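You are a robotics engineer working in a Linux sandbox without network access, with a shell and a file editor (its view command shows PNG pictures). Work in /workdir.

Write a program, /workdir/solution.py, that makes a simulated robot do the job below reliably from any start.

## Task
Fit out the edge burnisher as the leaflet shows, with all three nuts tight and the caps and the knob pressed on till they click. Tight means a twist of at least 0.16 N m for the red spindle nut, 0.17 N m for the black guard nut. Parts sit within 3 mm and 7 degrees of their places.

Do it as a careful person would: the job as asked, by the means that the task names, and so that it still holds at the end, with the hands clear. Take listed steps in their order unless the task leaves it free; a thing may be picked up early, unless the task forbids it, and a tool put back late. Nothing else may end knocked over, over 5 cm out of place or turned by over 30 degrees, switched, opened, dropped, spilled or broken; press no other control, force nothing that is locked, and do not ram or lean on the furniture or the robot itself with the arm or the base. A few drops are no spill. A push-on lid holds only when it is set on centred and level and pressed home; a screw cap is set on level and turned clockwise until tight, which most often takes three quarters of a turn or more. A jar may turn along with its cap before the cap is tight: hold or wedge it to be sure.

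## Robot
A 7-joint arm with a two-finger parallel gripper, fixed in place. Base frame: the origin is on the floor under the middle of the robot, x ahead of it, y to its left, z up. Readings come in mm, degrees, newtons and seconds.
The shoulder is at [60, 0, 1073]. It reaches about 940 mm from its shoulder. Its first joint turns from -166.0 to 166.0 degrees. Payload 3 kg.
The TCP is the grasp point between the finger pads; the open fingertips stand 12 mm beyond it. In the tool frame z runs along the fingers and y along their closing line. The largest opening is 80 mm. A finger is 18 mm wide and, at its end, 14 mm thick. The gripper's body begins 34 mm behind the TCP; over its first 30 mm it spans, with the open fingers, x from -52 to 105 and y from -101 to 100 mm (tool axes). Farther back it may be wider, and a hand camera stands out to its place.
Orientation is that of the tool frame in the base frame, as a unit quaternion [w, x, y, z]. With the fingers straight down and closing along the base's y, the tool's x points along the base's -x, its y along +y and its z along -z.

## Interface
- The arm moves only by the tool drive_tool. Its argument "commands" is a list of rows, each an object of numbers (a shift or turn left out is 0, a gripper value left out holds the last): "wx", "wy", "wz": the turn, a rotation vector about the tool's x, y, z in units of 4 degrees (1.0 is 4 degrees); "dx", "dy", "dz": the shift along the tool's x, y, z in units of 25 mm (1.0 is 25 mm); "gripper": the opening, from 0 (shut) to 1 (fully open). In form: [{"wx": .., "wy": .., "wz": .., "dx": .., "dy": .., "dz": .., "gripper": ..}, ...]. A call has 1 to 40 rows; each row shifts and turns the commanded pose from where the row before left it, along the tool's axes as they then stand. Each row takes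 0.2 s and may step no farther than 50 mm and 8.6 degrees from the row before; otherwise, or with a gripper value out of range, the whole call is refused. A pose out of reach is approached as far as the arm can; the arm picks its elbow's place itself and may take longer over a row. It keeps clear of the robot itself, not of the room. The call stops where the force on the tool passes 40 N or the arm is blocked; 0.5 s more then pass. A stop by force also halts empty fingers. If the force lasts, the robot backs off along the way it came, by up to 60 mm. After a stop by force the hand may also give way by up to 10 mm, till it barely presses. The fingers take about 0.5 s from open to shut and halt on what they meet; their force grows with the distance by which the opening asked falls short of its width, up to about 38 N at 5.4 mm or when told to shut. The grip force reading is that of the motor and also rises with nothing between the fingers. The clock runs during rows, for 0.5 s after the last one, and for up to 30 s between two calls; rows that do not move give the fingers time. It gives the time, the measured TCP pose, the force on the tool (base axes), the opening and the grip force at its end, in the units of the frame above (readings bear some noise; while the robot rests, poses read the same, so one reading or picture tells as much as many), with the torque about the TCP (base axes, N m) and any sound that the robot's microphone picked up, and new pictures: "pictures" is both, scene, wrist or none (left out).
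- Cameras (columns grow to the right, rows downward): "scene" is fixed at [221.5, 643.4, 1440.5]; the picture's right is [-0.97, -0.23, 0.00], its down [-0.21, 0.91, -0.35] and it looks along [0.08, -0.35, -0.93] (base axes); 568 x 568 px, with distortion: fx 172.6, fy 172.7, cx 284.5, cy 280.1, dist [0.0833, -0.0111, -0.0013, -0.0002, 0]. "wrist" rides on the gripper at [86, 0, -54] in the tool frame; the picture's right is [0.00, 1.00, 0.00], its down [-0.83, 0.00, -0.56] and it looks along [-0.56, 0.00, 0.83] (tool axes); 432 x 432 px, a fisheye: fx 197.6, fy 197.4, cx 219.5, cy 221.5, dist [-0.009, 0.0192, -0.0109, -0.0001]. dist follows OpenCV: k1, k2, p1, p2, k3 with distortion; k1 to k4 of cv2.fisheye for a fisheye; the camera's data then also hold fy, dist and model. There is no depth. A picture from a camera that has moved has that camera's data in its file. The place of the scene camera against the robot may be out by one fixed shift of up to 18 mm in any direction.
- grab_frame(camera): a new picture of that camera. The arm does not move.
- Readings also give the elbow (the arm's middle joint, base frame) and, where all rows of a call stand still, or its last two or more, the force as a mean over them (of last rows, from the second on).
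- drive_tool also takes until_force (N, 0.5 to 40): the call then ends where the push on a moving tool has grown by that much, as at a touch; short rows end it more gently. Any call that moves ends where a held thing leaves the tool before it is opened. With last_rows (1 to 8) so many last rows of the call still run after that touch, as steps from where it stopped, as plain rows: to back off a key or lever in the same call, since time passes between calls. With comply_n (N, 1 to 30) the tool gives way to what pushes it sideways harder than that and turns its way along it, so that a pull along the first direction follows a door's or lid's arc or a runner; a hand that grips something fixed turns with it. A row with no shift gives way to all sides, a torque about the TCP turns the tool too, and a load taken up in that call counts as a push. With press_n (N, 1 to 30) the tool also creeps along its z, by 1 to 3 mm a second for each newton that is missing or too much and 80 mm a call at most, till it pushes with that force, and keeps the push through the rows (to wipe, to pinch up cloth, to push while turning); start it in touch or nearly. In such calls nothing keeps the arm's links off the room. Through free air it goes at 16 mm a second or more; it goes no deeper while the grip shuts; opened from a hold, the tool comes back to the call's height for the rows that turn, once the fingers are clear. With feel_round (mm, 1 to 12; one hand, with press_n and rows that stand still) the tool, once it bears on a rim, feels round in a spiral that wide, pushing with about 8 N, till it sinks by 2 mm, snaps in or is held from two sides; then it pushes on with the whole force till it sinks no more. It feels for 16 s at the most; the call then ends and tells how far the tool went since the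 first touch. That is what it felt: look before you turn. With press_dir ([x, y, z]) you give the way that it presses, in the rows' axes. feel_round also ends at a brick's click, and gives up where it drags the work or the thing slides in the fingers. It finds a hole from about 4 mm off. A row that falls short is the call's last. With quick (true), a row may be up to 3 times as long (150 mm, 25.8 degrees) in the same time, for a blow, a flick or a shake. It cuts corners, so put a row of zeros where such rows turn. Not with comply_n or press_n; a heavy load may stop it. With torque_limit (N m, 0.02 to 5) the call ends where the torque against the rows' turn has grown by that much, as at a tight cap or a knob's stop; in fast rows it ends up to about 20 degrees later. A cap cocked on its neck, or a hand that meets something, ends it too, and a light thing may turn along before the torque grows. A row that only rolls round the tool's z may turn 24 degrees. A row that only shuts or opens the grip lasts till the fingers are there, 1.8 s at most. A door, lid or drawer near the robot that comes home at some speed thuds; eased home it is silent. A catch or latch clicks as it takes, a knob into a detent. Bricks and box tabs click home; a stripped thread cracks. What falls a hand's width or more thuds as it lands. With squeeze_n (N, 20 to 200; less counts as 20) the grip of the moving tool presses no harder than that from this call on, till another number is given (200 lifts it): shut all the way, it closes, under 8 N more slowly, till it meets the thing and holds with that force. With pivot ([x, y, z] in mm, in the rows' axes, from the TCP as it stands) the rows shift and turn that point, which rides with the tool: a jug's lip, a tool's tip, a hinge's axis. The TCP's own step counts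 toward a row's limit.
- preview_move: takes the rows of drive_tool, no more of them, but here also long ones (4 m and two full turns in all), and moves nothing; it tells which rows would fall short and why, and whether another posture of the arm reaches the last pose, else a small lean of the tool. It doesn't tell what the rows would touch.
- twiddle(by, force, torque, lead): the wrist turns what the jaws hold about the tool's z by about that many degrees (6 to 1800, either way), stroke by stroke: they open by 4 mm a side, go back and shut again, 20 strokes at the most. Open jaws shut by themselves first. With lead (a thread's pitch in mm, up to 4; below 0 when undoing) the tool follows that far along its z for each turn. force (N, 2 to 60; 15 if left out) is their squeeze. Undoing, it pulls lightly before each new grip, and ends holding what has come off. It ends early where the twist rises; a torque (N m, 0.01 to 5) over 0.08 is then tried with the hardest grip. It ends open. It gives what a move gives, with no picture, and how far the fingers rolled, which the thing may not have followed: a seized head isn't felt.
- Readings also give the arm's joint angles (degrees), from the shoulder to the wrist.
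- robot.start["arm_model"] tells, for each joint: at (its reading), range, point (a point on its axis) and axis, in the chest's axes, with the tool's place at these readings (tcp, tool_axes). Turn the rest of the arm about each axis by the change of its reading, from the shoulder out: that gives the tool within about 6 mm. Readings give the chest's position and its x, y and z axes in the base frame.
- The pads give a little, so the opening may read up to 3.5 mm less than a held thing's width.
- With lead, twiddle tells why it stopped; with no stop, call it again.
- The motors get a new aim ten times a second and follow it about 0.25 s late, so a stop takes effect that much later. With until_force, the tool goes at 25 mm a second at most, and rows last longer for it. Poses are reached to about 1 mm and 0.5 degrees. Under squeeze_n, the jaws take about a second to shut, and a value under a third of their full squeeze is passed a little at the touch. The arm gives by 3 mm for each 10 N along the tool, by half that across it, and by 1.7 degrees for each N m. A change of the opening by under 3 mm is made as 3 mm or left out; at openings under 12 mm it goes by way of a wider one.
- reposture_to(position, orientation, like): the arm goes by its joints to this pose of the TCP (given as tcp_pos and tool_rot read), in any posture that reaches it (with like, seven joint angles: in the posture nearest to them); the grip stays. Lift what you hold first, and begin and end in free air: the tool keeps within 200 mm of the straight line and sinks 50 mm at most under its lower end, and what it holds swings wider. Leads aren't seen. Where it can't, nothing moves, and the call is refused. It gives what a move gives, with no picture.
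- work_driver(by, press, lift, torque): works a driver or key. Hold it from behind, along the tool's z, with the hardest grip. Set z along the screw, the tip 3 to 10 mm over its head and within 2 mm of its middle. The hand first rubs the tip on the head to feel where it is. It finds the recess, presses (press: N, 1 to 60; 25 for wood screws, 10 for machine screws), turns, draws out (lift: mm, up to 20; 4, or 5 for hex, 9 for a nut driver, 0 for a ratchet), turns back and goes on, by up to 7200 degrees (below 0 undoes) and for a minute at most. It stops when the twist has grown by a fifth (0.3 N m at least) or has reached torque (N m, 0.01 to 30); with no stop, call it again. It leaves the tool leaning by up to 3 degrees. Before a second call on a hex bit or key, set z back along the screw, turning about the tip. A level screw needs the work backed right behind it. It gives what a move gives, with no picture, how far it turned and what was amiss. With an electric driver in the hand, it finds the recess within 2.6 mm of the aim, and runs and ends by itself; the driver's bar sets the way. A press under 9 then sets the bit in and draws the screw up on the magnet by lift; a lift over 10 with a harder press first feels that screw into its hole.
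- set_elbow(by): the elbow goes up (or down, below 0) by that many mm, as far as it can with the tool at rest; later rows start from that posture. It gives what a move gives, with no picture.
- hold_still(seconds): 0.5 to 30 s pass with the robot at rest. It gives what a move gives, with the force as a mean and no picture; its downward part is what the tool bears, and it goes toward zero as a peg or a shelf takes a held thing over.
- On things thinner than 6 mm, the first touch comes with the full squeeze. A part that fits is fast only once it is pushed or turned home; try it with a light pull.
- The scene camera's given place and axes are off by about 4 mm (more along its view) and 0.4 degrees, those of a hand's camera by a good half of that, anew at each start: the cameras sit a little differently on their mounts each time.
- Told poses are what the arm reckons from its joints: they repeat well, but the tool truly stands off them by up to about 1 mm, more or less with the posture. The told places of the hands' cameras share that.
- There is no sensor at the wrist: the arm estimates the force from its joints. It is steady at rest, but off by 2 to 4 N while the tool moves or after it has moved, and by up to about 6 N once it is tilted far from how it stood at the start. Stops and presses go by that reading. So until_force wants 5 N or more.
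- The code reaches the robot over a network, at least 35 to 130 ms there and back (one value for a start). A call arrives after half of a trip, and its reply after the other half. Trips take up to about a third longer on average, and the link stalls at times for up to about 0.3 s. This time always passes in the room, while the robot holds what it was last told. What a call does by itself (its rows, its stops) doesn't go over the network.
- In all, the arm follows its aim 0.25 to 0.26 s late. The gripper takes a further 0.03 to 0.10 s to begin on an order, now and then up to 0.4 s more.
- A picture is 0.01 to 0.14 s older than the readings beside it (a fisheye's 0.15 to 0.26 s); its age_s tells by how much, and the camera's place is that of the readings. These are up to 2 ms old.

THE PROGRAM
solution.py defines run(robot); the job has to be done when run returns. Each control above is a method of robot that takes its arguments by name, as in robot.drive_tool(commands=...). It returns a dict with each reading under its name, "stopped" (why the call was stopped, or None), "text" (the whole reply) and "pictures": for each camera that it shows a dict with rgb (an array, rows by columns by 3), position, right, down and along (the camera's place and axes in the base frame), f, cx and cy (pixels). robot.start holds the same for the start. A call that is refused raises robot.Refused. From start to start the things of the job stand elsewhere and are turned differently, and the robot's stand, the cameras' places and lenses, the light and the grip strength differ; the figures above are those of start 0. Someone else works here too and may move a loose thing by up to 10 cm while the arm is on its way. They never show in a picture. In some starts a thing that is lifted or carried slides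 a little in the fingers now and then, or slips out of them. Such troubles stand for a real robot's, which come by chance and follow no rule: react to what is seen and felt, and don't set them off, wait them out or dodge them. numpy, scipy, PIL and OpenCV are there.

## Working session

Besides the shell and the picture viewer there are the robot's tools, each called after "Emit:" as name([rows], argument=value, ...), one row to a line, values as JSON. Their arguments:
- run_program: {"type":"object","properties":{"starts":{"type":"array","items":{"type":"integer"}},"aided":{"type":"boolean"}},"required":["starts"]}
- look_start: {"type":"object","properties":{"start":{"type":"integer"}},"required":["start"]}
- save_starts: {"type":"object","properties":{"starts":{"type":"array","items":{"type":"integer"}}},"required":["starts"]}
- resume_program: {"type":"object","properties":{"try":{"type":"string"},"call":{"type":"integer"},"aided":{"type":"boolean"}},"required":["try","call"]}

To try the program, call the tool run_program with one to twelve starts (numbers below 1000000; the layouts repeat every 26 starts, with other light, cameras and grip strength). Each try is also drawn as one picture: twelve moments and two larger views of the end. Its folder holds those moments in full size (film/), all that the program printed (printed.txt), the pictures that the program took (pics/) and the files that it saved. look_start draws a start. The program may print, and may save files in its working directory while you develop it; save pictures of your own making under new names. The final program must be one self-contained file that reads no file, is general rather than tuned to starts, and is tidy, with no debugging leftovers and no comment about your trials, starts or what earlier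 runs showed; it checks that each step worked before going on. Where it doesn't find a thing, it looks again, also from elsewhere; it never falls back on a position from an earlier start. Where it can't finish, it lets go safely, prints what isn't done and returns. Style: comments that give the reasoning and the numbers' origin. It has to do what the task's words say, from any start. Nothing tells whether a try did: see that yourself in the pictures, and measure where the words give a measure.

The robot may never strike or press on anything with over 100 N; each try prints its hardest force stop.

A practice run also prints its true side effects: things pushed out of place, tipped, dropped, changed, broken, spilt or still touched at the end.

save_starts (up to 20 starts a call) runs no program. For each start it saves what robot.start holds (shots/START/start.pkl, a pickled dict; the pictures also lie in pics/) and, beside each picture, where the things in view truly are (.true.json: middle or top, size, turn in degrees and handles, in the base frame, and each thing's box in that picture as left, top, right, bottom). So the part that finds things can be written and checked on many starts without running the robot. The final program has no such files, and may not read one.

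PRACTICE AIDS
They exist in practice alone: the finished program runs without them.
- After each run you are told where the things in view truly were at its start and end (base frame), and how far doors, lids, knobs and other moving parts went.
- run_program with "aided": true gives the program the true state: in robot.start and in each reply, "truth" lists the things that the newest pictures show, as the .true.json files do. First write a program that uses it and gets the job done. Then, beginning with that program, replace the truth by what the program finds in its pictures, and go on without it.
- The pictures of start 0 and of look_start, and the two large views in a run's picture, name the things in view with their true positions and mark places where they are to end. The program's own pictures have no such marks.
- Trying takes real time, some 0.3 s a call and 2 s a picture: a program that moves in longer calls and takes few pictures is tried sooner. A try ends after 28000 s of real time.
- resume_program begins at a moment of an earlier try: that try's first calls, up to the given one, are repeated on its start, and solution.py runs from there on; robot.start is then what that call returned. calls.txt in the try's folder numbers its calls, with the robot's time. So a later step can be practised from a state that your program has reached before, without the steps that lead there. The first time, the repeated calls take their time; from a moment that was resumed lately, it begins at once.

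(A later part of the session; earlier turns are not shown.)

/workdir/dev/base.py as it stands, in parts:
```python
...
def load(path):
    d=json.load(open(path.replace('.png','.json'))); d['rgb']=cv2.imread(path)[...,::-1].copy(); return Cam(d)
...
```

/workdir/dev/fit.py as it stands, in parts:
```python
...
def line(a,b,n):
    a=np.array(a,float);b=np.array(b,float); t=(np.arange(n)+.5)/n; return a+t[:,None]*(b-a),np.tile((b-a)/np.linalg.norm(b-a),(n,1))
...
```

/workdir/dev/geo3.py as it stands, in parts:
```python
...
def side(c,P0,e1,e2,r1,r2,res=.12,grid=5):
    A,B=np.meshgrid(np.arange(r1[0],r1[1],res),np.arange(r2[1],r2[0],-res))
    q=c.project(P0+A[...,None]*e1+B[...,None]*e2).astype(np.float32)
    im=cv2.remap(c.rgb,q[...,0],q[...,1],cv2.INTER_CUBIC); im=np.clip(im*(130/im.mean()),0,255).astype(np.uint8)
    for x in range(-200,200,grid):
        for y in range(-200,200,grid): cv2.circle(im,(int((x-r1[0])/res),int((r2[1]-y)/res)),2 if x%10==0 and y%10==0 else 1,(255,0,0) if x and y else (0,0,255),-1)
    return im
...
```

View /tmp/a.png

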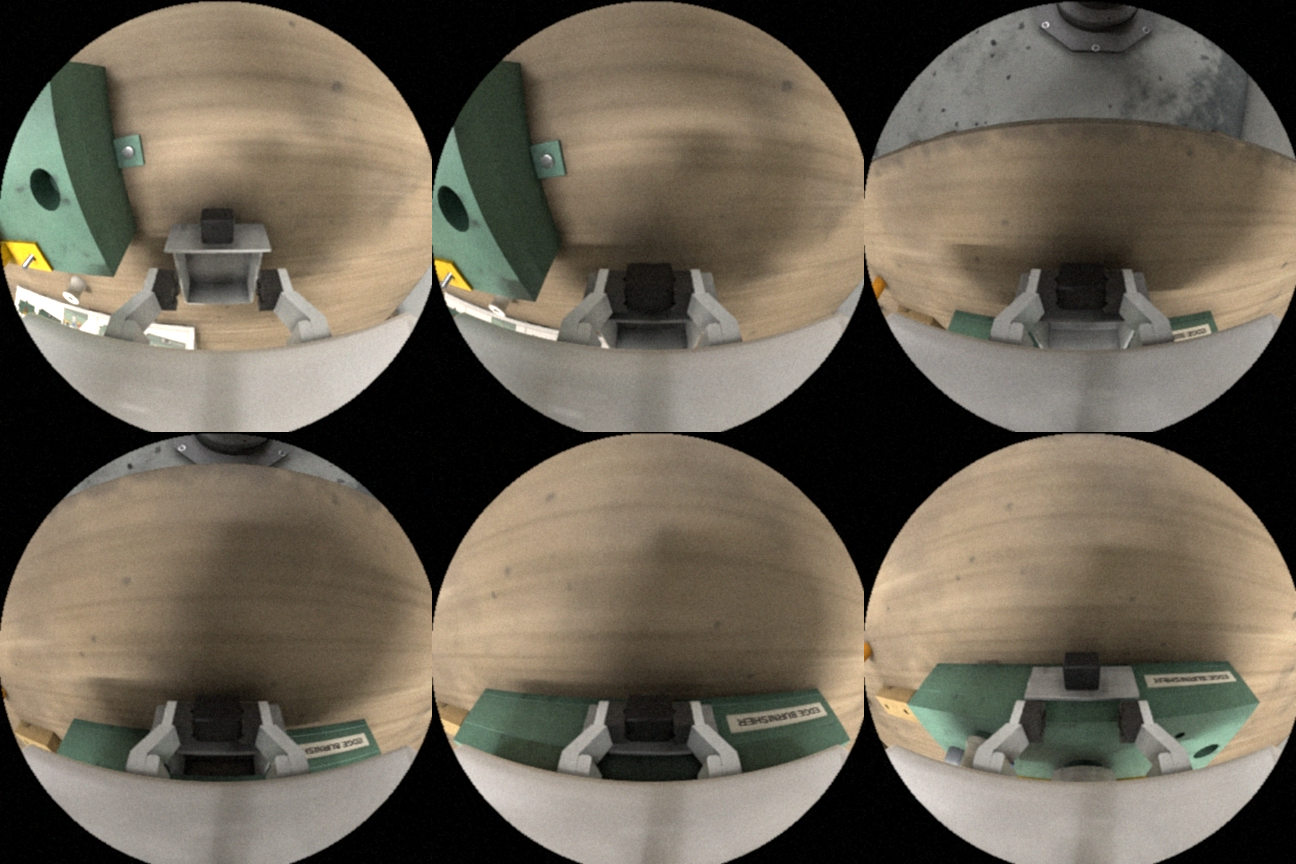

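```bash
cd /workdir; python3 - <<'E'
import pickle,numpy as np
for i in range(20):
    s=pickle.load(open(f'shots/{i}/start.pkl','rb')); w=s['pictures']['wrist']
    print(i,s['chest position'],s['chest axes'][0],s['tcp_pos'],s['tool_rot'],s['joint angles'][2],round(w['f'],1),w['rgb'].shape[:2],w.get('model'),round(w['cx']),round(w['cy']))
E
mkdir -p src; cat > src/a_geo.py <<'E'
import math

import cv2
import numpy as np
from scipy import ndimage
from scipy.optimize import least_squares, linear_sum_assignment
from scipy.spatial.transform import Rotation

UP = np.array([0.0, 0.0, 1.0])
TABLE = 740.0           # height of the bench top
DECK = 800.0            # height of the burnisher's top face


class Trouble(Exception):
    """A step did not go as planned; the caller may look again and retry."""


# ---------------------------------------------------------------- geometry

def rotz(deg):
    c, s = math.cos(math.radians(deg)), math.sin(math.radians(deg))
    return np.array([[c, -s, 0], [s, c, 0], [0, 0, 1]])


def roty(deg):
    c, s = math.cos(math.radians(deg)), math.sin(math.radians(deg))
    return np.array([[c, 0, s], [0, 1, 0], [-s, 0, c]])


def heading(deg):
    return rotz(deg)[:, 0]


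def bearing(v):
    return math.degrees(math.atan2(v[1], v[0]))


def wrap(deg, middle=0.0):
    return (deg - middle + 180) % 360 - 180 + middle


def unit(v):
    return v / (np.linalg.norm(v, axis=-1, keepdims=True) + 1e-9)


def flat(v):
    return math.hypot(v[0], v[1])


def at_height(p, z):
    return np.array([p[0], p[1], z], float)


def hand_axes(yaw, lean=0.0):
    """Fingers down and closing level, the camera looking toward `yaw`.
    A positive lean lifts the camera and points the fingers to its side."""
    return rotz(yaw) @ np.diag([-1.0, 1.0, -1.0]) @ roty(lean)


def yaw_and_lean(axes):
    yaw = bearing(axes[:, 1]) - 90
    return yaw, math.degrees(math.atan2(-axes[:, 2] @ heading(yaw), -axes[2, 2]))
E
cat > src/b_arm.py <<'E'


# ---------------------------------------------------------------- the arm

class Arm:
    """Drives the tool to poses. Rows are relative to the commanded pose, so that is tracked here."""

    def __init__(self, robot):
        self.robot = robot
        self.reply = robot.start
        self.shoulder = np.array(robot.start["chest position"]) + robot.start["arm_model"]["point"][0]
        self.opening = 80.0
        self.sounds = []
        self.adopt()

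    def measured(self):
        w, x, y, z = self.reply["tool_rot"]
        return np.array(self.reply["tcp_pos"], float), Rotation.from_quat([x, y, z, w]).as_matrix()

    def adopt(self):
        self.p, self.axes = self.measured()

    @property
    def width(self):
        return self.reply["gripper_width"]

    def note(self, reply):
        self.reply = reply
        self.sounds += [line for line in reply["text"].split("\n") if line.startswith("heard")]
        return reply

    def posture(self, p, axes):
        """Wrist centre, forearm direction and the room left to the arm's limits (about mm or degrees,
        negative when out of reach) with the elbow up. Link lengths are those of arm_model."""
        z = axes[..., 2]
        wrist = flange = p - 207 * z - self.shoulder
        for _ in range(6):
            span = np.linalg.norm(wrist, axis=-1, keepdims=True)
            out = wrist / span
            dip = np.arccos(np.clip((span ** 2 + 392.8 ** 2 - 326.6 ** 2) / (2 * span * 392.8), -1, 1)) + 0.212
            forearm = out * np.cos(dip) - unit(UP - out * out[..., 2:]) * np.sin(dip)
            along = (forearm * z).sum(-1, keepdims=True)
            link = unit(forearm - along * z)
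            wrist = flange - 88 * link
        span = np.linalg.norm(wrist, axis=-1)
        bend = np.degrees(np.arccos(np.clip(along[..., 0], -1, 1)))
        roll = wrap(np.degrees(np.arctan2((link * axes[..., 1]).sum(-1), -(link * axes[..., 0]).sum(-1))), -45)
        room = np.min([717 - span, span - 235, bend - 12, 170 - bend, 158 - abs(roll + 45)], axis=0)
        return wrist + self.shoulder, forearm, room

    def rows(self, poses, step=45.0, turn=8.0):
        """Rows through the poses in straight legs, each with the pose that it leads to."""
        p, axes, out = self.p, self.axes, []
        for goal, goal_axes in poses:
            spin = Rotation.from_matrix(axes.T @ goal_axes).as_rotvec(degrees=True)
            n = max(1, math.ceil(np.linalg.norm(goal - p) / step), math.ceil(np.linalg.norm(spin) / turn))
            shift = (goal - p) / n
            for _ in range(n):
                numbers = [*(axes.T @ shift / 25), *(spin / n / 4)]
                p, axes = p + shift, axes @ Rotation.from_rotvec(spin / n, degrees=True).as_matrix()
                out.append((dict(zip(("dx", "dy", "dz", "wx", "wy", "wz"), map(float, numbers))), p, axes))
        return out

    def follow(self, poses, step=45.0, opening=None, rest=False, turn=8.0, **options):
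        """Moves through free air; anything that ends the move early is trouble."""
        rows = self.rows(poses + poses[-1:] * rest, step, turn)
        if opening is not None and opening != self.opening:
            rows[0][0]["gripper"] = opening / 80
            self.opening = opening
        for i in range(0, len(rows), 40):
            reply = self.note(self.robot.drive_tool(commands=[r[0] for r in rows[i:i + 40]], **options))
            if reply["stopped"] or "out of reach" in reply["text"]:
                self.adopt()
                raise Trouble("a move ended early: " + (reply["stopped"] or "out of reach")[:90])
            self.p, self.axes = rows[i:i + 40][-1][1:]
        # The tool rests within a millimetre of its aim, so the reading slowly cures any error in the tracking.
        p, axes = self.measured()
        self.p = self.p + 0.3 * (p - self.p)
        self.axes = self.axes @ Rotation.from_rotvec(0.3 * Rotation.from_matrix(self.axes.T @ axes).as_rotvec()).as_matrix()

    def go(self, p, axes=None, **options):
        self.follow([(np.array(p, float), self.axes if axes is None else axes)], **options)

    def polar(self, p, axes):
        """Bearing and distance from the shoulder, height, yaw against that bearing (unwrapped
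        about the middle of the last joint's range) and lean."""
        yaw, lean = yaw_and_lean(axes)
        turn = bearing(p - self.shoulder)
        return np.array([turn, flat(p - self.shoulder), p[2], wrap(yaw - turn, 45), lean])

    def from_polar(self, turn, radius, z, yaw, lean):
        return at_height(self.shoulder + radius * heading(turn), z), hand_axes(turn + yaw, lean)

    def arc(self, stops):
        """Poses between polar stops: these keep off the robot's own column and the wrist's end stop."""
        poses = []
        for a, b in zip(stops, stops[1:]):
            d = b - a
            length = math.hypot(math.radians(d[0]) * max(a[1], b[1]), d[1], d[2])
            n = max(1, math.ceil(length / 44), math.ceil(math.hypot(d[0] + d[3], d[4]) / 7.9))
            poses += [self.from_polar(*(a + d * (i + 1) / n)) for i in range(n)]
        return poses

    def swing(self, p, axes, **options):
        self.follow(self.arc([self.polar(self.p, self.axes), self.polar(p, axes)]), **options)

    def picture(self):
        return View(self.robot.grab_frame(camera="wrist")["pictures"]["wrist"], *self.measured(), self.width)
E
cat > src/c_view.py <<'E'


# ---------------------------------------------------------------- pictures

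class View:
    """One picture with its camera, and the hand's pose if the camera rides on it."""

    def __init__(self, shot, tcp=None, axes=None, width=80.0):
        self.rgb, self.tcp, self.hand, self.width = shot["rgb"], tcp, axes, width
        u, _, vt = np.linalg.svd(np.array([shot["right"], shot["down"], shot["along"]], float).T)
        self.told = np.array(shot["position"], float), u @ vt
        self.p, self.axes = self.told
        self.f = np.array([shot["f"], shot.get("fy", shot["f"])])
        self.centre = np.array([shot["cx"], shot["cy"]])
        self.k = np.array(shot.get("dist", [0] * 5), float)
        self.fisheye = shot.get("model") == "fisheye"

    def remount(self, mount):
        """Applies the camera's shift (mm) and turn (degrees) on its mount, in its own axes."""
        p, axes = self.told
        self.p = p + axes @ mount[:3]
        self.axes = axes @ Rotation.from_rotvec(mount[3:], degrees=True).as_matrix()
        return self

    def project(self, points):
        q = (points - self.p) @ self.axes
        r = np.hypot(q[..., 0], q[..., 1]) + 1e-9
        t = np.arctan2(r, q[..., 2])
        t2, k = t * t, self.k
        return q[..., :2] * (t * (1 + t2 * (k[0] + t2 * (k[1] + t2 * (k[2] + t2 * k[3])))) / r)[..., None] * self.f + self.centre

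    def on_level(self, pixels, z):
        """Where the rays through these pixels meet the level z."""
        matrix = np.array([[self.f[0], 0, self.centre[0]], [0, self.f[1], self.centre[1]], [0, 0, 1]])
        undistort = cv2.fisheye.undistortPoints if self.fisheye else cv2.undistortPoints
        xy = undistort(np.asarray(pixels, float).reshape(-1, 1, 2), matrix, self.k)[:, 0]
        rays = np.c_[xy, np.ones(len(xy))] @ self.axes.T
        return self.p + rays * ((z - self.p[2]) / np.minimum(rays[:, 2], -1e-3))[:, None]
E
cat > src/t_survey.py <<'E'

import pickle
def green_top(view):
    im = cv2.GaussianBlur(view.rgb, (0, 0), 1).astype(float)
    g = ((im[..., 1] > im[..., 0] * 1.2) & (im[..., 1] > im[..., 2] * 1.02) & (im[..., 1] > 40)).astype(np.uint8)
    g = cv2.morphologyEx(g, cv2.MORPH_OPEN, np.ones((5, 5))); n, l, st, ce = cv2.connectedComponentsWithStats(g); k = 1 + np.argmax(st[1:, 4])
    P = view.on_level(np.argwhere(l == k)[:, ::-1], 795)[:, :2]; (x, y), (w, h), a = cv2.minAreaRect(P.astype(np.float32)); a = a if w > h else a - 90
    if heading(a + 90) @ [x - 60, y, 0] < 0: a += 180
    return np.array([x, y, 0.]), a
def run(robot):
    arm = Arm(robot); V = []; T = {}
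    def shot(tag):
        r = robot.grab_frame(camera='wrist')
        for t in r.get('truth', []): T[(t['name'], tuple(t['centre']))] = t
        V.append(dict(tag=tag, shot=dict(r['pictures']['wrist']), pose=arm.measured(), width=arm.width, q=arm.reply['joint angles'])); return View(V[-1]['shot'])
    o, a = green_top(View(robot.start['pictures']['scene']))
    az = bearing(o - arm.shoulder)
    arm.swing(at_height(o - 30 * heading(az), 1040), hand_axes(az), rest=True); o, a = green_top(shot('first'))
    try:
        for rel in (-100, -30, 40, 110, 180):
            arm.swing(at_height(o, 935), hand_axes(az + rel), rest=True); shot('ring')
        c = o + rotz(a) @ [145, -60, 0]; az = bearing(c - arm.shoulder); arm.swing(at_height(c, 935), hand_axes(az + 180))
        arm.go(at_height(c, 850), step=25)
        for rel in (180, 90, 0, -90):
            arm.swing(at_height(c, 850), hand_axes(az + rel), rest=True); shot('low')
        arm.go(at_height(c, 980))
        for y, xs in ((-130, (220, 440)), (130, (440, 220, 0, -220, -440)), (-130, (-440, -220, 0))):
            for x in xs:
                d = o + rotz(a) @ [x, y, 0] - at_height(arm.shoulder, 0); p = at_height(arm.shoulder + unit(d) * np.clip(flat(d), 380, 740), 980)
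                arm.swing(p, hand_axes(a + 90), rest=True); shot('survey')
    except Trouble as e: print(e)
    print([round(v['q'][2]) for v in V])
    pickle.dump(dict(V=V, T=list(T.values()), o=o, a=a), open('survey.pkl', 'wb'))
E
cat src/a_geo.py src/b_arm.py src/c_view.py src/t_survey.py > solution.py
```

```text
0 [0.1, -0.1, 1073.0] [1.0, 0.0, 0.0] [255.5, 286.0, 1146.8] [0.0, 0.0, 1.0, 0.0] 35.6 197.6 (432, 432) fisheye 220 222
1 [-0.1, -0.1, 1072.9] [1.0, 0.0, 0.0] [153.9, 487.8, 1132.0] [0.0, 0.0, 1.0, -0.001] 0.8 197.6 (432, 432) fisheye 220 222
2 [-0.1, 0.1, 1073.0] [1.0, 0.0004, 0.0] [423.4, 33.9, 1058.1] [0.0, 0.0, 1.0, 0.0] 0.3 197.6 (432, 432) fisheye 220 222
3 [-0.0, -0.0, 1073.0] [1.0, 0.0, 0.0] [427.8, 305.0, 1134.5] [-0.001, -0.002, 1.0, -0.001] 2.1 197.6 (432, 432) fisheye 220 222
4 [0.1, 0.0, 1073.1] [1.0, 0.0, 0.0] [328.3, 276.8, 1139.2] [0.001, 0.0, 1.0, 0.001] -2.9 197.6 (432, 432) fisheye 220 222
5 [-0.0, -0.0, 1073.1] [1.0, 0.0, 0.0] [412.8, 23.7, 1159.7] [0.0, 0.0, 1.0, 0.0] 1.6 197.6 (432, 432) fisheye 220 222
6 [0.0, 0.1, 1073.0] [1.0, 0.0, 0.0] [387.2, 390.6, 1055.6] [-0.001, 0.001, 1.0, 0.001] 0.3 197.6 (432, 432) fisheye 220 222
7 [-0.3, 0.1, 1072.8] [1.0, 0.0, 0.0] [405.2, 104.6, 1082.3] [0.0, 0.0, 1.0, 0.0] 0.9 197.6 (432, 432) fisheye 220 222
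8 [0.1, 0.2, 1073.1] [1.0, 0.0, 0.0] [208.3, 477.8, 1158.4] [0.0, -0.001, 1.0, 0.0] 0.5 197.6 (432, 432) fisheye 220 222
9 [0.0, -0.0, 1073.1] [1.0, 0.0, 0.0] [371.8, 311.5, 1057.4] [0.0, -0.001, 1.0, -0.001] 0.1 197.6 (432, 432) fisheye 220 222
10 [-0.1, 0.0, 1073.0] [1.0, 0.0, 0.0] [302.8, 470.8, 1111.6] [0.0, 0.0, 1.0, 0.0] 1.8 197.6 (432, 432) fisheye 220 222
11 [-0.2, 0.0, 1073.0] [1.0, 0.0, 0.0] [257.9, 411.4, 1158.9] [0.001, 0.0, 1.0, 0.001] -4.1 197.6 (432, 432) fisheye 220 222
12 [-0.1, -0.0, 1073.1] [1.0, 0.0, 0.0] [322.0, -362.8, 1132.8] [0.0, 0.001, 1.0, 0.001] -46.2 197.6 (432, 432) fisheye 220 222
13 [-0.0, -0.1, 1072.8] [1.0, 0.0, 0.0] [358.3, 121.5, 1114.9] [-0.001, 0.0, 1.0, -0.001] -7.8 197.6 (432, 432) fisheye 220 222
14 [0.0, 0.2, 1073.1] [1.0, 0.0004, 0.0] [297.5, 325.7, 1143.1] [0.004, -0.003, 1.0, -0.002] -9.7 197.6 (432, 432) fisheye 220 222
15 [-0.1, 0.1, 1073.0] [1.0, 0.0, 0.0] [287.0, 456.7, 1064.2] [-0.001, 0.003, 1.0, 0.0] 1.8 197.6 (432, 432) fisheye 220 222
16 [-0.0, -0.0, 1073.0] [1.0, 0.0, 0.0] [299.5, 472.6, 1090.4] [-0.001, -0.001, 1.0, -0.001] 1.9 197.6 (432, 432) fisheye 220 222
17 [-0.1, 0.2, 1073.0] [1.0, 0.0, 0.0] [374.1, 31.8, 1142.3] [-0.001, 0.003, 1.0, 0.003] -4.2 197.6 (432, 432) fisheye 220 222
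18 [0.1, -0.1, 1072.8] [1.0, 0.0, 0.0] [183.0, 439.7, 1115.6] [0.0, -0.001, 1.0, -0.001] 0.6 197.6 (432, 432) fisheye 220 222
19 [-0.1, 0.2, 1073.0] [1.0, 0.0, 0.0] [-102.2, 447.7, 1090.7] [0.0, 0.0, 1.0, 0.0] 34.4 197.6 (432, 432) fisheye 220 222
```

Emit:
run_program(starts=[0,1,2,3,4,5,6,7,8,9], aided=true)

```text
start 0: the program ran to its end; ended at 54 s after 43 calls; force stops 0; side effects: none; picture: runs/019_start0/film.png
truly, at the start (base frame, mm): steel drive collar middle [521.0, 209.0, 745.0], turned -31.0 degrees; white felt wheel middle [315.0, 477.0, 748.0], turned 31.0 degrees; brass wheel spacer middle [150.0, 783.0, 745.0], turned -28.0 degrees; dark wide-groove wheel middle [400.0, 409.0, 751.0], turned 95.0 degrees; pale three-groove wheel middle [213.0, 500.0, 751.0], turned -117.0 degrees; black top flange middle [380.0, 313.0, 744.0], turned 64.0 degrees; grey dust pan middle [442.0, 687.0, 757.0], turned -47.0 degrees; yellow guard middle [776.0, 376.0, 786.0], turned -41.0 degrees; steel guide axle middle [867.0, 169.0, 773.0], turned -64.0 degrees; white guide spool middle [634.0, 589.0, 756.0], turned -153.0 degrees; steel guide axle middle [642.0, 18.0, 773.0], turned -50.0 degrees; white guide spool middle [595.0, 252.0, 756.0], turned -173.0 degrees; brass wax socket middle [708.0, 20.0, 758.0], turned 76.0 degrees; orange wax stick middle [672.0, 188.0, 766.0], turned 105.0 degrees; red spindle nut middle [300.0, 573.0, 747.0], turned 13.0 degrees; black guard nut middle [864.0, 77.0, 747.0], turned -113.0 degrees
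truly, at the end (base frame, mm): steel drive collar middle [521.0, 209.0, 745.0], turned -31.0 degrees; white felt wheel middle [315.0, 477.0, 748.0], turned 31.0 degrees; brass wheel spacer middle [150.0, 783.0, 745.0], turned -28.0 degrees; dark wide-groove wheel middle [400.0, 409.0, 751.0], turned 95.0 degrees; pale three-groove wheel middle [213.0, 500.0, 751.0], turned -117.0 degrees; black top flange middle [380.0, 313.0, 744.0], turned 64.0 degrees; grey dust pan middle [442.0, 687.0, 757.0], turned -47.0 degrees; yellow guard middle [776.0, 376.0, 786.0], turned -41.0 degrees; steel guide axle middle [867.0, 169.0, 773.0], turned -64.0 degrees; white guide spool middle [634.0, 589.0, 756.0], turned -153.0 degrees; steel guide axle middle [642.0, 18.0, 773.0], turned -50.0 degrees; white guide spool middle [595.0, 252.0, 756.0], turned -173.0 degrees; brass wax socket middle [708.0, 20.0, 758.0], turned 76.0 degrees; orange wax stick middle [672.0, 188.0, 766.0], turned 105.0 degrees; red spindle nut middle [300.0, 573.0, 747.0], turned 13.0 degrees; blue axle cap middle [410.0, 276.0, 746.0], turned 175.0 degrees
[48, 27, 39, 51, 62, 70, 64, 54, 39, 24, 41, 32, 31, 33, 36, 36, 39, 43, 48, 40]

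start 1: the program ran to its end; ended at 46 s after 34 calls; force stops 0; side effects: none; picture: runs/019_start1/film.png
truly, at the start (base frame, mm): steel drive collar middle [453.0, 457.0, 745.0], turned -10.0 degrees; white felt wheel middle [387.0, 356.0, 748.0], turned 62.0 degrees; brass wheel spacer middle [414.0, 635.0, 745.0], turned 96.0 degrees; dark wide-groove wheel middle [379.0, 559.0, 751.0], turned -151.0 degrees; pale three-groove wheel middle [429.0, 767.0, 751.0], turned -160.0 degrees; black top flange middle [645.0, 429.0, 744.0], turned 49.0 degrees; grey dust pan middle [528.0, 624.0, 757.0], turned -12.0 degrees; yellow guard middle [733.0, -18.0, 786.0], turned -127.0 degrees; steel guide axle middle [340.0, 274.0, 773.0], turned 93.0 degrees; white guide spool middle [603.0, -161.0, 756.0], turned 15.0 degrees; steel guide axle middle [471.0, -116.0, 773.0], turned -104.0 degrees; white guide spool middle [432.0, 50.0, 756.0], turned -121.0 degrees; brass wax socket middle [626.0, -77.0, 758.0], turned 126.0 degrees; orange wax stick middle [341.0, 77.0, 766.0], turned 45.0 degrees; red spindle nut middle [700.0, 577.0, 747.0], turned 95.0 degrees; blue axle cap middle [615.0, 47.0, 746.0], turned -43.0 degrees
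truly, at the end (base frame, mm): steel drive collar middle [453.0, 457.0, 745.0], turned -10.0 degrees; white felt wheel middle [387.0, 356.0, 748.0], turned 62.0 degrees; brass wheel spacer middle [414.0, 635.0, 745.0], turned 96.0 degrees; dark wide-groove wheel middle [379.0, 559.0, 751.0], turned -151.0 degrees; pale three-groove wheel middle [429.0, 767.0, 751.0], turned -160.0 degrees; black top flange middle [645.0, 429.0, 744.0], turned 49.0 degrees; grey dust pan middle [528.0, 624.0, 757.0], turned -12.0 degrees; yellow guard middle [733.0, -18.0, 786.0], turned -127.0 degrees; steel guide axle middle [340.0, 274.0, 773.0], turned 93.0 degrees; white guide spool middle [603.0, -161.0, 756.0], turned 15.0 degrees; steel guide axle middle [471.0, -116.0, 773.0], turned -104.0 degrees; white guide spool middle [432.0, 50.0, 756.0], turned -121.0 degrees; brass wax socket middle [626.0, -77.0, 758.0], turned 126.0 degrees; orange wax stick middle [341.0, 77.0, 766.0], turned 45.0 degrees; red spindle nut middle [700.0, 577.0, 747.0], turned 95.0 degrees; blue axle cap middle [615.0, 47.0, 746.0], turned -43.0 degrees
a move ended early: out of reach
[-25, -33, -23, -14, -10, -2, -7, -18, -30, -43, -57, -69, -112, -108, -113]

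start 2: the program ran to its end; ended at 54 s after 43 calls; force stops 0; side effects: none; picture: runs/019_start2/film.png
truly, at the start (base frame, mm): steel drive collar middle [345.0, -49.0, 745.0], turned -72.0 degrees; white felt wheel middle [379.0, 338.0, 748.0], turned 145.0 degrees; brass wheel spacer middle [380.0, 28.0, 745.0], turned 26.0 degrees; dark wide-groove wheel middle [340.0, 452.0, 751.0], turned 45.0 degrees; pale three-groove wheel middle [365.0, 582.0, 751.0], turned 147.0 degrees; black top flange middle [613.0, 277.0, 744.0], turned 82.0 degrees; grey dust pan middle [498.0, 423.0, 757.0], turned 153.0 degrees; yellow guard middle [609.0, -162.0, 786.0], turned 52.0 degrees; steel guide axle middle [680.0, 52.0, 773.0], turned -15.0 degrees; white guide spool middle [482.0, -456.0, 756.0], turned 6.0 degrees; steel guide axle middle [304.0, 96.0, 773.0], turned -74.0 degrees; white guide spool middle [540.0, -382.0, 756.0], turned 11.0 degrees; brass wax socket middle [329.0, 169.0, 758.0], turned -31.0 degrees; orange wax stick middle [292.0, -326.0, 766.0], turned 13.0 degrees; red spindle nut middle [385.0, 127.0, 747.0], turned -43.0 degrees; blue axle cap middle [396.0, -102.0, 746.0], turned -82.0 degrees
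truly, at the end (base frame, mm): steel drive collar middle [345.0, -49.0, 745.0], turned -72.0 degrees; white felt wheel middle [379.0, 338.0, 748.0], turned 145.0 degrees; brass wheel spacer middle [380.0, 28.0, 745.0], turned 26.0 degrees; dark wide-groove wheel middle [340.0, 452.0, 751.0], turned 45.0 degrees; pale three-groove wheel middle [365.0, 582.0, 751.0], turned 147.0 degrees; black top flange middle [613.0, 277.0, 744.0], turned 82.0 degrees; grey dust pan middle [498.0, 423.0, 757.0], turned 153.0 degrees; yellow guard middle [609.0, -162.0, 786.0], turned 52.0 degrees; steel guide axle middle [680.0, 52.0, 773.0], turned -15.0 degrees; white guide spool middle [482.0, -456.0, 756.0], turned 6.0 degrees; steel guide axle middle [304.0, 96.0, 773.0], turned -74.0 degrees; white guide spool middle [540.0, -382.0, 756.0], turned 11.0 degrees; brass wax socket middle [329.0, 169.0, 758.0], turned -31.0 degrees; orange wax stick middle [292.0, -326.0, 766.0], turned 13.0 degrees; red spindle nut middle [385.0, 127.0, 747.0], turned -43.0 degrees; blue axle cap middle [396.0, -102.0, 746.0], turned -82.0 degrees
[3, 13, 10, 7, 4, 2, -9, -9, -9, -8, -31, -52, -42, -43, -36, -28, -24, -23, -31, -41]

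start 3: the program ran to its end; ended at 55 s after 43 calls; force stops 0; side effects: none; picture: runs/019_start3/film.png
truly, at the start (base frame, mm): steel drive collar middle [780.0, 244.0, 745.0], turned 113.0 degrees; white felt wheel middle [468.0, 534.0, 748.0], turned -145.0 degrees; brass wheel spacer middle [536.0, 182.0, 745.0], turned -119.0 degrees; dark wide-groove wheel middle [523.0, 262.0, 751.0], turned 145.0 degrees; pale three-groove wheel middle [723.0, 569.0, 751.0], turned -154.0 degrees; black top flange middle [528.0, 352.0, 744.0], turned -40.0 degrees; grey dust pan middle [702.0, 400.0, 757.0], turned 96.0 degrees; yellow guard middle [847.0, -294.0, 786.0], turned 107.0 degrees; steel guide axle middle [607.0, -342.0, 773.0], turned -95.0 degrees; white guide spool middle [451.0, 77.0, 756.0], turned 9.0 degrees; steel guide axle middle [757.0, 135.0, 773.0], turned 42.0 degrees; white guide spool middle [489.0, -82.0, 756.0], turned 174.0 degrees; brass wax socket middle [445.0, -297.0, 758.0], turned -11.0 degrees; orange wax stick middle [791.0, 12.0, 766.0], turned -102.0 degrees; red spindle nut middle [549.0, 415.0, 747.0], turned 33.0 degrees; blue axle cap middle [506.0, 41.0, 746.0], turned 152.0 degrees
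truly, at the end (base frame, mm): steel drive collar middle [780.0, 244.0, 745.0], turned 113.0 degrees; white felt wheel middle [468.0, 534.0, 748.0], turned -145.0 degrees; brass wheel spacer middle [536.0, 182.0, 745.0], turned -119.0 degrees; dark wide-groove wheel middle [523.0, 262.0, 751.0], turned 145.0 degrees; pale three-groove wheel middle [723.0, 569.0, 751.0], turned -154.0 degrees; black top flange middle [528.0, 352.0, 744.0], turned -40.0 degrees; grey dust pan middle [702.0, 400.0, 757.0], turned 96.0 degrees; yellow guard middle [847.0, -294.0, 786.0], turned 107.0 degrees; steel guide axle middle [607.0, -342.0, 773.0], turned -95.0 degrees; white guide spool middle [451.0, 77.0, 756.0], turned 9.0 degrees; steel guide axle middle [757.0, 135.0, 773.0], turned 42.0 degrees; white guide spool middle [489.0, -82.0, 756.0], turned 174.0 degrees; brass wax socket middle [445.0, -297.0, 758.0], turned -11.0 degrees; orange wax stick middle [791.0, 12.0, 766.0], turned -102.0 degrees; red spindle nut middle [549.0, 415.0, 747.0], turned 33.0 degrees; blue axle cap middle [506.0, 41.0, 746.0], turned 152.0 degrees
[-14, -19, -12, -2, 8, 18, 8, -5, -21, -37, -54, -58, -42, -41, -41, -38, -36, -38, -49, -59]

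start 4: the program ran to its end; ended at 49 s after 36 calls; force stops 0; side effects: none; picture: runs/019_start4/film.png
truly, at the start (base frame, mm): steel drive collar middle [468.0, 160.0, 745.0], turned -151.0 degrees; white felt wheel middle [460.0, 370.0, 748.0], turned 122.0 degrees; brass wheel spacer middle [515.0, 484.0, 745.0], turned 173.0 degrees; dark wide-groove wheel middle [646.0, 342.0, 751.0], turned 169.0 degrees; pale three-groove wheel middle [560.0, 333.0, 751.0], turned 27.0 degrees; black top flange middle [464.0, -18.0, 744.0], turned 124.0 degrees; grey dust pan middle [736.0, 458.0, 757.0], turned -73.0 degrees; yellow guard middle [756.0, -199.0, 786.0], turned 173.0 degrees; steel guide axle middle [397.0, -357.0, 773.0], turned 135.0 degrees; white guide spool middle [767.0, 86.0, 756.0], turned 48.0 degrees; steel guide axle middle [548.0, -257.0, 773.0], turned 150.0 degrees; white guide spool middle [726.0, -71.0, 756.0], turned 125.0 degrees; brass wax socket middle [419.0, 231.0, 758.0], turned 57.0 degrees; orange wax stick middle [556.0, -385.0, 766.0], turned 43.0 degrees; red spindle nut middle [784.0, 301.0, 747.0], turned 84.0 degrees; black guard nut middle [775.0, -135.0, 747.0], turned -135.0 degrees
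truly, at the end (base frame, mm): steel drive collar middle [468.0, 160.0, 745.0], turned -151.0 degrees; white felt wheel middle [460.0, 370.0, 748.0], turned 122.0 degrees; brass wheel spacer middle [515.0, 484.0, 745.0], turned 173.0 degrees; dark wide-groove wheel middle [646.0, 342.0, 751.0], turned 169.0 degrees; pale three-groove wheel middle [560.0, 333.0, 751.0], turned 27.0 degrees; black top flange middle [464.0, -18.0, 744.0], turned 124.0 degrees; grey dust pan middle [736.0, 458.0, 757.0], turned -73.0 degrees; yellow guard middle [756.0, -199.0, 786.0], turned 173.0 degrees; steel guide axle middle [397.0, -357.0, 773.0], turned 135.0 degrees; white guide spool middle [767.0, 86.0, 756.0], turned 48.0 degrees; steel guide axle middle [548.0, -257.0, 773.0], turned 150.0 degrees; white guide spool middle [726.0, -71.0, 756.0], turned 125.0 degrees; brass wax socket middle [419.0, 231.0, 758.0], turned 57.0 degrees; orange wax stick middle [556.0, -385.0, 766.0], turned 43.0 degrees; red spindle nut middle [784.0, 301.0, 747.0], turned 84.0 degrees; blue axle cap middle [836.0, -250.0, 746.0], turned -78.0 degrees
a move ended early: out of reach
[-26, -31, -22, -14, -10, -2, -8, -22, -39, -53, -73, -92, -115, -110, -109, -99]

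start 5: the program ran to its end; ended at 55 s after 43 calls; force stops 0; side effects: none; picture: runs/019_start5/film.png
truly, at the start (base frame, mm): steel drive collar middle [275.0, 364.0, 745.0], turned 161.0 degrees; white felt wheel middle [299.0, 511.0, 748.0], turned 144.0 degrees; brass wheel spacer middle [144.0, 641.0, 745.0], turned 16.0 degrees; dark wide-groove wheel middle [555.0, 544.0, 751.0], turned -8.0 degrees; pale three-groove wheel middle [268.0, 832.0, 751.0], turned -24.0 degrees; black top flange middle [323.0, 429.0, 744.0], turned -1.0 degrees; grey dust pan middle [376.0, 696.0, 757.0], turned 96.0 degrees; yellow guard middle [829.0, 150.0, 786.0], turned 129.0 degrees; steel guide axle middle [621.0, 498.0, 773.0], turned 147.0 degrees; white guide spool middle [375.0, 250.0, 756.0], turned 43.0 degrees; steel guide axle middle [571.0, 245.0, 773.0], turned 20.0 degrees; white guide spool middle [663.0, 467.0, 756.0], turned 67.0 degrees; brass wax socket middle [335.0, 566.0, 758.0], turned -131.0 degrees; orange wax stick middle [701.0, 110.0, 766.0], turned -100.0 degrees; red spindle nut middle [203.0, 543.0, 747.0], turned -48.0 degrees; black guard nut middle [561.0, 183.0, 747.0], turned 3.0 degrees
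truly, at the end (base frame, mm): steel drive collar middle [275.0, 364.0, 745.0], turned 161.0 degrees; white felt wheel middle [299.0, 511.0, 748.0], turned 144.0 degrees; brass wheel spacer middle [144.0, 641.0, 745.0], turned 16.0 degrees; dark wide-groove wheel middle [555.0, 544.0, 751.0], turned -8.0 degrees; pale three-groove wheel middle [268.0, 832.0, 751.0], turned -24.0 degrees; black top flange middle [323.0, 429.0, 744.0], turned -1.0 degrees; grey dust pan middle [376.0, 696.0, 757.0], turned 96.0 degrees; yellow guard middle [829.0, 150.0, 786.0], turned 129.0 degrees; steel guide axle middle [621.0, 498.0, 773.0], turned 147.0 degrees; white guide spool middle [375.0, 250.0, 756.0], turned 43.0 degrees; steel guide axle middle [571.0, 245.0, 773.0], turned 20.0 degrees; white guide spool middle [663.0, 467.0, 756.0], turned 67.0 degrees; brass wax socket middle [335.0, 566.0, 758.0], turned -131.0 degrees; orange wax stick middle [701.0, 110.0, 766.0], turned -100.0 degrees; red spindle nut middle [203.0, 543.0, 747.0], turned -48.0 degrees; blue axle cap middle [633.0, 52.0, 746.0], turned 128.0 degrees
[23, 11, 21, 31, 42, 55, 45, 30, 13, -2, -1, -7, -3, 0, 2, 5, 8, 10, 6, -6]

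start 6: the program ran to its end; ended at 53 s after 43 calls; force stops 0; side effects: none; picture: runs/019_start6/film.png
truly, at the start (base frame, mm): steel drive collar middle [99.0, 670.0, 745.0], turned -86.0 degrees; white felt wheel middle [-29.0, 820.0, 748.0], turned 83.0 degrees; brass wheel spacer middle [226.0, 662.0, 745.0], turned -144.0 degrees; dark wide-groove wheel middle [83.0, 510.0, 751.0], turned -134.0 degrees; pale three-groove wheel middle [267.0, 793.0, 751.0], turned 17.0 degrees; black top flange middle [191.0, 483.0, 744.0], turned -96.0 degrees; grey dust pan middle [173.0, 851.0, 757.0], turned -33.0 degrees; yellow guard middle [474.0, 604.0, 786.0], turned -51.0 degrees; steel guide axle middle [417.0, 265.0, 773.0], turned 79.0 degrees; white guide spool middle [244.0, 411.0, 756.0], turned 24.0 degrees; steel guide axle middle [713.0, 514.0, 773.0], turned -33.0 degrees; white guide spool middle [496.0, 137.0, 756.0], turned -41.0 degrees; brass wax socket middle [401.0, 155.0, 758.0], turned 85.0 degrees; orange wax stick middle [649.0, 357.0, 766.0], turned 174.0 degrees; red spindle nut middle [295.0, 715.0, 747.0], turned 12.0 degrees; blue axle cap middle [579.0, -1.0, 746.0], turned -176.0 degrees
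truly, at the end (base frame, mm): steel drive collar middle [99.0, 670.0, 745.0], turned -86.0 degrees; white felt wheel middle [-29.0, 820.0, 748.0], turned 83.0 degrees; brass wheel spacer middle [226.0, 662.0, 745.0], turned -144.0 degrees; dark wide-groove wheel middle [83.0, 510.0, 751.0], turned -134.0 degrees; pale three-groove wheel middle [267.0, 793.0, 751.0], turned 17.0 degrees; black top flange middle [191.0, 483.0, 744.0], turned -96.0 degrees; grey dust pan middle [173.0, 851.0, 757.0], turned -33.0 degrees; yellow guard middle [474.0, 604.0, 786.0], turned -51.0 degrees; steel guide axle middle [417.0, 265.0, 773.0], turned 79.0 degrees; white guide spool middle [244.0, 411.0, 756.0], turned 24.0 degrees; steel guide axle middle [713.0, 514.0, 773.0], turned -33.0 degrees; white guide spool middle [496.0, 137.0, 756.0], turned -41.0 degrees; brass wax socket middle [401.0, 155.0, 758.0], turned 85.0 degrees; orange wax stick middle [649.0, 357.0, 766.0], turned 174.0 degrees; red spindle nut middle [295.0, 715.0, 747.0], turned 12.0 degrees; blue axle cap middle [579.0, -1.0, 746.0], turned -176.0 degrees
[5, 1, 7, 16, 26, 33, 26, 11, -2, -16, -29, -42, -32, -33, -29, -25, -23, -22, -27, -39]

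start 7: the program crashed; ended at 3 s after 2 calls; force stops 0; side effects: none; picture: runs/019_start7/film.png
truly, at the start (base frame, mm): steel drive collar middle [462.0, 241.0, 745.0], turned 5.0 degrees; white felt wheel middle [40.0, 717.0, 748.0], turned 162.0 degrees; brass wheel spacer middle [179.0, 472.0, 745.0], turned -117.0 degrees; dark wide-groove wheel middle [450.0, 699.0, 751.0], turned -92.0 degrees; pale three-groove wheel middle [140.0, 697.0, 751.0], turned 169.0 degrees; black top flange middle [343.0, 726.0, 744.0], turned 94.0 degrees; grey dust pan middle [202.0, 553.0, 757.0], turned 42.0 degrees; yellow guard middle [690.0, 441.0, 786.0], turned 163.0 degrees; steel guide axle middle [600.0, 225.0, 780.0], turned -152.0 degrees; white guide spool middle [568.0, 143.0, 756.0], turned 77.0 degrees; steel guide axle middle [833.0, 317.0, 773.0], turned -15.0 degrees; white guide spool middle [502.0, 287.0, 756.0], turned -56.0 degrees; brass wax socket middle [257.0, 382.0, 758.0], turned -59.0 degrees; orange wax stick middle [691.0, 310.0, 766.0], turned -54.0 degrees; red spindle nut middle [567.0, 541.0, 747.0], turned 68.0 degrees; blue axle cap middle [770.0, 164.0, 746.0], turned 170.0 degrees
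truly, at the end (base frame, mm): steel drive collar middle [462.0, 241.0, 745.0], turned 5.0 degrees; white felt wheel middle [40.0, 717.0, 748.0], turned 162.0 degrees; brass wheel spacer middle [179.0, 472.0, 745.0], turned -117.0 degrees; dark wide-groove wheel middle [450.0, 699.0, 751.0], turned -92.0 degrees; pale three-groove wheel middle [140.0, 697.0, 751.0], turned 169.0 degrees; black top flange middle [343.0, 726.0, 744.0], turned 94.0 degrees; grey dust pan middle [202.0, 553.0, 757.0], turned 42.0 degrees; yellow guard middle [690.0, 441.0, 786.0], turned 163.0 degrees; steel guide axle middle [600.0, 225.0, 780.0], turned -152.0 degrees; white guide spool middle [568.0, 143.0, 756.0], turned 77.0 degrees; steel guide axle middle [833.0, 317.0, 773.0], turned -15.0 degrees; white guide spool middle [502.0, 287.0, 756.0], turned -56.0 degrees; brass wax socket middle [257.0, 382.0, 758.0], turned -59.0 degrees; orange wax stick middle [691.0, 310.0, 766.0], turned -54.0 degrees; red spindle nut middle [567.0, 541.0, 747.0], turned 68.0 degrees; blue axle cap middle [770.0, 164.0, 746.0], turned 170.0 degrees
Traceback (most recent call last):
  File "solution.py", line 226, in run
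    arm.swing(at_height(o - 30 * heading(az), 1040), hand_axes(az), rest=True); o, a = green_top(shot('first'))
                                                                                       ~~~~~~~~~^^^^^^^^^^^^^^^
  File "solution.py", line 214, in green_top
    g = cv2.morphologyEx(g, cv2.MORPH_OPEN, np.ones((5, 5))); n, l, st, ce = cv2.connectedComponentsWithStats(g); k = 1 + np.argmax(st[1:, 4])
                                                                                                                          ~~~~~~~~~^^^^^^^^^^^
ValueError: attempt to get argmax of an empty sequence

start 8: the program ran to its end; ended at 42 s after 32 calls; force stops 0; side effects: none; picture: runs/019_start8/film.png
truly, at the start (base frame, mm): steel drive collar middle [56.0, 486.0, 745.0], turned -146.0 degrees; white felt wheel middle [-1.0, 624.0, 748.0], turned 162.0 degrees; brass wheel spacer middle [142.0, 777.0, 745.0], turned 151.0 degrees; dark wide-groove wheel middle [150.0, 633.0, 751.0], turned 65.0 degrees; pale three-groove wheel middle [238.0, 506.0, 751.0], turned -19.0 degrees; black top flange middle [280.0, 335.0, 744.0], turned -138.0 degrees; grey dust pan middle [384.0, 668.0, 757.0], turned 33.0 degrees; yellow guard middle [711.0, -27.0, 786.0], turned -56.0 degrees; steel guide axle middle [346.0, 336.0, 773.0], turned 77.0 degrees; white guide spool middle [615.0, 454.0, 756.0], turned 28.0 degrees; steel guide axle middle [789.0, 264.0, 773.0], turned -135.0 degrees; white guide spool middle [363.0, 253.0, 756.0], turned 38.0 degrees; brass wax socket middle [703.0, 260.0, 758.0], turned -151.0 degrees; orange wax stick middle [607.0, 306.0, 766.0], turned -21.0 degrees; red spindle nut middle [232.0, 404.0, 747.0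], turned -149.0 degrees; blue axle cap middle [801.0, 191.0, 746.0], turned 151.0 degrees
truly, at the end (base frame, mm): steel drive collar middle [56.0, 486.0, 745.0], turned -146.0 degrees; dark wide-groove wheel middle [150.0, 633.0, 751.0], turned 65.0 degrees; pale three-groove wheel middle [238.0, 506.0, 751.0], turned -19.0 degrees; black top flange middle [280.0, 335.0, 744.0], turned -138.0 degrees; grey dust pan middle [384.0, 668.0, 757.0], turned 33.0 degrees; yellow guard middle [711.0, -27.0, 786.0], turned -56.0 degrees; steel guide axle middle [346.0, 336.0, 773.0], turned 77.0 degrees; white guide spool middle [615.0, 454.0, 756.0], turned 28.0 degrees; steel guide axle middle [789.0, 264.0, 773.0], turned -135.0 degrees; white guide spool middle [363.0, 253.0, 756.0], turned 38.0 degrees; brass wax socket middle [703.0, 260.0, 758.0], turned -151.0 degrees; orange wax stick middle [607.0, 306.0, 766.0], turned -21.0 degrees; red spindle nut middle [232.0, 404.0, 747.0], turned -149.0 degrees; blue axle cap middle [801.0, 191.0, 746.0], turned 151.0 degrees; black guard nut middle [596.0, -37.0, 747.0], turned 87.0 degrees; blue axle cap middle [517.0, 142.0, 746.0], turned -63.0 degrees
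a move ended early: out of reach
[-16, -21, -12, -4, 1, 9, 0, -15, -29, -46, -74, -121, -124, -111]

start 9: the program ran to its end; ended at 52 s after 43 calls; force stops 0; side effects: none; picture: runs/019_start9/film.png
truly, at the start (base frame, mm): steel drive collar middle [394.0, 513.0, 745.0], turned -89.0 degrees; white felt wheel middle [159.0, 605.0, 748.0], turned 149.0 degrees; brass wheel spacer middle [303.0, 368.0, 745.0], turned -59.0 degrees; dark wide-groove wheel middle [313.0, 466.0, 751.0], turned -38.0 degrees; pale three-groove wheel middle [209.0, 433.0, 751.0], turned -38.0 degrees; black top flange middle [216.0, 519.0, 744.0], turned -93.0 degrees; grey dust pan middle [553.0, 573.0, 757.0], turned 112.0 degrees; yellow guard middle [939.0, 93.0, 786.0], turned 49.0 degrees; steel guide axle middle [490.0, 282.0, 773.0], turned 158.0 degrees; white guide spool middle [857.0, -28.0, 756.0], turned -89.0 degrees; steel guide axle middle [809.0, 61.0, 773.0], turned -2.0 degrees; white guide spool middle [770.0, 354.0, 756.0], turned 121.0 degrees; brass wax socket middle [618.0, 114.0, 758.0], turned 72.0 degrees; orange wax stick middle [838.0, 92.0, 766.0], turned 8.0 degrees; red spindle nut middle [359.0, 610.0, 747.0], turned -9.0 degrees; black guard nut middle [799.0, 245.0, 747.0], turned 161.0 degrees
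truly, at the end (base frame, mm): steel drive collar middle [394.0, 513.0, 745.0], turned -89.0 degrees; white felt wheel middle [159.0, 605.0, 748.0], turned 149.0 degrees; brass wheel spacer middle [303.0, 368.0, 745.0], turned -59.0 degrees; dark wide-groove wheel middle [313.0, 466.0, 751.0], turned -38.0 degrees; pale three-groove wheel middle [209.0, 433.0, 751.0], turned -38.0 degrees; black top flange middle [216.0, 519.0, 744.0], turned -93.0 degrees; grey dust pan middle [553.0, 573.0, 757.0], turned 112.0 degrees; yellow guard middle [939.0, 93.0, 786.0], turned 49.0 degrees; steel guide axle middle [490.0, 282.0, 773.0], turned 158.0 degrees; white guide spool middle [857.0, -28.0, 756.0], turned -89.0 degrees; steel guide axle middle [809.0, 61.0, 773.0], turned -2.0 degrees; white guide spool middle [770.0, 354.0, 756.0], turned 121.0 degrees; brass wax socket middle [618.0, 114.0, 758.0], turned 72.0 degrees; orange wax stick middle [838.0, 92.0, 766.0], turned 8.0 degrees; red spindle nut middle [359.0, 610.0, 747.0], turned -9.0 degrees; blue axle cap middle [542.0, 213.0, 746.0], turned 165.0 degrees
[-6, -16, -5, 6, 15, 26, 17, 0, -16, -32, -29, -28, -24, -23, -21, -20, -15, -16, -23, -34]
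```

```bash
cd /workdir; ls -l --time-style=full-iso runs/*/survey.pkl | awk '{print $7,$9}'
```

```text
02:17:04.246072386 runs/019_start0/survey.pkl
02:17:02.906072330 runs/019_start1/survey.pkl
02:16:56.446072057 runs/019_start2/survey.pkl
02:17:03.270072345 runs/019_start3/survey.pkl
02:16:45.590071599 runs/019_start4/survey.pkl
02:16:48.958071741 runs/019_start5/survey.pkl
02:16:47.146071665 runs/019_start6/survey.pkl
02:16:56.258103301 runs/019_start8/survey.pkl
02:17:10.018072629 runs/019_start9/survey.pkl
```

```bash
cd /workdir; python3 - <<'E'
import re
s=open('src/b_arm.py').read()
a=s.index('    def posture'); b=s.index('    def rows')
s=s[:a]+'''    def posture(self, p, axes):
        """For tool poses reached with the elbow up: wrist centre, forearm direction, joint angles, and
        the room left to the arm's limits (about mm or degrees, negative when out of reach).
        The link lengths and the elbow's offsets (as angles) are those of arm_model."""
        upper, fore = 326.6, 392.8
        z = axes[..., 2]
        wrist = flange = p - 207 * z - self.shoulder
        for _ in range(6):
            span = np.linalg.norm(wrist, axis=-1, keepdims=True)
            out = wrist / span
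            dip = np.arccos(np.clip((span ** 2 + fore ** 2 - upper ** 2) / (2 * span * fore), -1, 1)) + 0.212
            forearm = out * np.cos(dip) - unit(UP - out * out[..., 2:]) * np.sin(dip)
            link = unit(forearm - dot(forearm, z)[..., None] * z)
            wrist = flange - 88 * link
        span = np.linalg.norm(wrist, axis=-1)
        slope, side, hinge = np.arccos(out[..., 2]), unit(np.cross(UP, out)), np.cross(link, z)
        lift = slope - np.arccos(np.clip((span ** 2 + upper ** 2 - fore ** 2) / (2 * span * upper), -1, 1)) - 0.255
        q = np.degrees([np.arctan2(out[..., 1], out[..., 0]), lift, 0 * lift, slope + dip[..., 0] - lift,
                        np.arctan2(dot(np.cross(side, hinge), forearm), dot(side, hinge)),
                        np.arccos(np.clip(dot(forearm, z), -1, 1)),
                        np.arctan2(dot(link, axes[..., 1]), -dot(link, axes[..., 0]))])
        q[6] = wrap(q[6], -45)
        room = np.min([717 - span, span - 235, q[5] - 12, 170 - q[5], 158 - abs(q[6] + 45)], axis=0)
        return wrist + self.shoulder, forearm, q, room

    def straighten(self):
        """Rows let the upper arm twist away bit by bit until poses fall out of reach; this undoes it."""
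        if abs(self.reply["joint angles"][2]) < 20:
            return
        x, y, z, w = Rotation.from_matrix(self.axes).as_quat()
        try:
            self.note(self.robot.reposture_to(position=self.p.tolist(), orientation=[float(v) for v in (w, x, y, z)],
                                              like=self.posture(self.p, self.axes)[2].tolist()))
        except self.robot.Refused:
            self.note(self.robot.set_elbow(by=200))

'''+s[b:]
open('src/b_arm.py','w').write(s)
s=open('src/a_geo.py').read()
s=s.replace('def flat(v):','def dot(a, b):\n    return (a * b).sum(-1)\n\n\ndef flat(v):')
open('src/a_geo.py','w').write(s)
E
cat > dev/lib.py <<'E'
import glob,pickle,sys,json
for f in sorted(glob.glob('/workdir/src/[a-s]_*.py')): exec(compile(open(f).read(),f,'exec'))
def tile(ims,n,path='/tmp/a.png',gain=1.):
    ims=[np.dstack([i]*3) if i.ndim==2 else i for i in ims]; h=max(i.shape[0] for i in ims); w=max(i.shape[1] for i in ims)
    ims=[np.pad(i,((0,h-i.shape[0]),(0,w-i.shape[1]),(0,0))) for i in ims]
    while len(ims)%n: ims.append(np.zeros_like(ims[0]))
    im=np.vstack([np.hstack(ims[i:i+n]) for i in range(0,len(ims),n)])
    cv2.imwrite(path,np.clip(im[...,::-1]*gain,0,255).astype(np.uint8))
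def views(d): return [View(v['shot'],*v['pose'],v['width']) for v in d['V']]
E
python3 - <<'E'
import sys; sys.path.insert(0,'dev')
from lib import *
d=pickle.load(open('runs/019_start6/survey.pkl','rb'))
tile([v['shot']['rgb'] for v in d['V']],5,gain=1.2)
class R: start=pickle.load(open('shots/6/start.pkl','rb'))
arm=Arm(R); am=R.start['arm_model']
def fk(q):
    p=np.array(am['tcp']); A=np.array(am['tool_axes']).T
    for i in range(6,-1,-1):
        M=Rotation.from_rotvec(np.array(am['axis'][i])*(q[i]-am['at'][i]),degrees=True).as_matrix(); p=M@(p-am['point'][i])+am['point'][i]; A=M@A
    return p+[0,0,1073],A
for p,y,l in (([600,100,800],30,0),([880,200,760],200,45),([350,0,760],100,-25),([600,300,820],120,30),([320,0,753],0,0),([320,0,753],0,20),([930,0,822],150,45)):
    w,f,q,room=arm.posture(np.array(p,float),hand_axes(y,l)); P,A=fk(q); print(q.round(),room.round(),(P-p).round(1),np.degrees(Rotation.from_matrix(A.T@hand_axes(y,l)).magnitude()).round(1))
E
```

```text
[ 10.  27.   0. 127.   0.  26. -20.] 14.0 [-0.1 -0.2 -0.2] 0.0
[ 12.  95.   0.  45. 132.   7.  42.] -32.0 [-103.1  -87.8 -231.6] 0.0
[  -3.   14.    0.  161.   67.   27. -169.] 15.0 [-0.1 -0.1 -0.1] 0.0
[ 35.  36.   0. 107. -42.  48. -54.] 36.0 [ 0.  -0.2 -0.2] 0.0
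[ -0.   1.   0. 170.   0.   9.  -0.] -29.0 [58.3 -0.2 61. ] 0.0
[ -0.  14.   0. 165.  -0.  21.  -0.] 9.0 [-0.1 -0.2 -0.1] 0.0
[   1.   70.    0.   55.  -57.   25. -103.] 13.0 [-1.4  1.8 -5.1] 0.0
```

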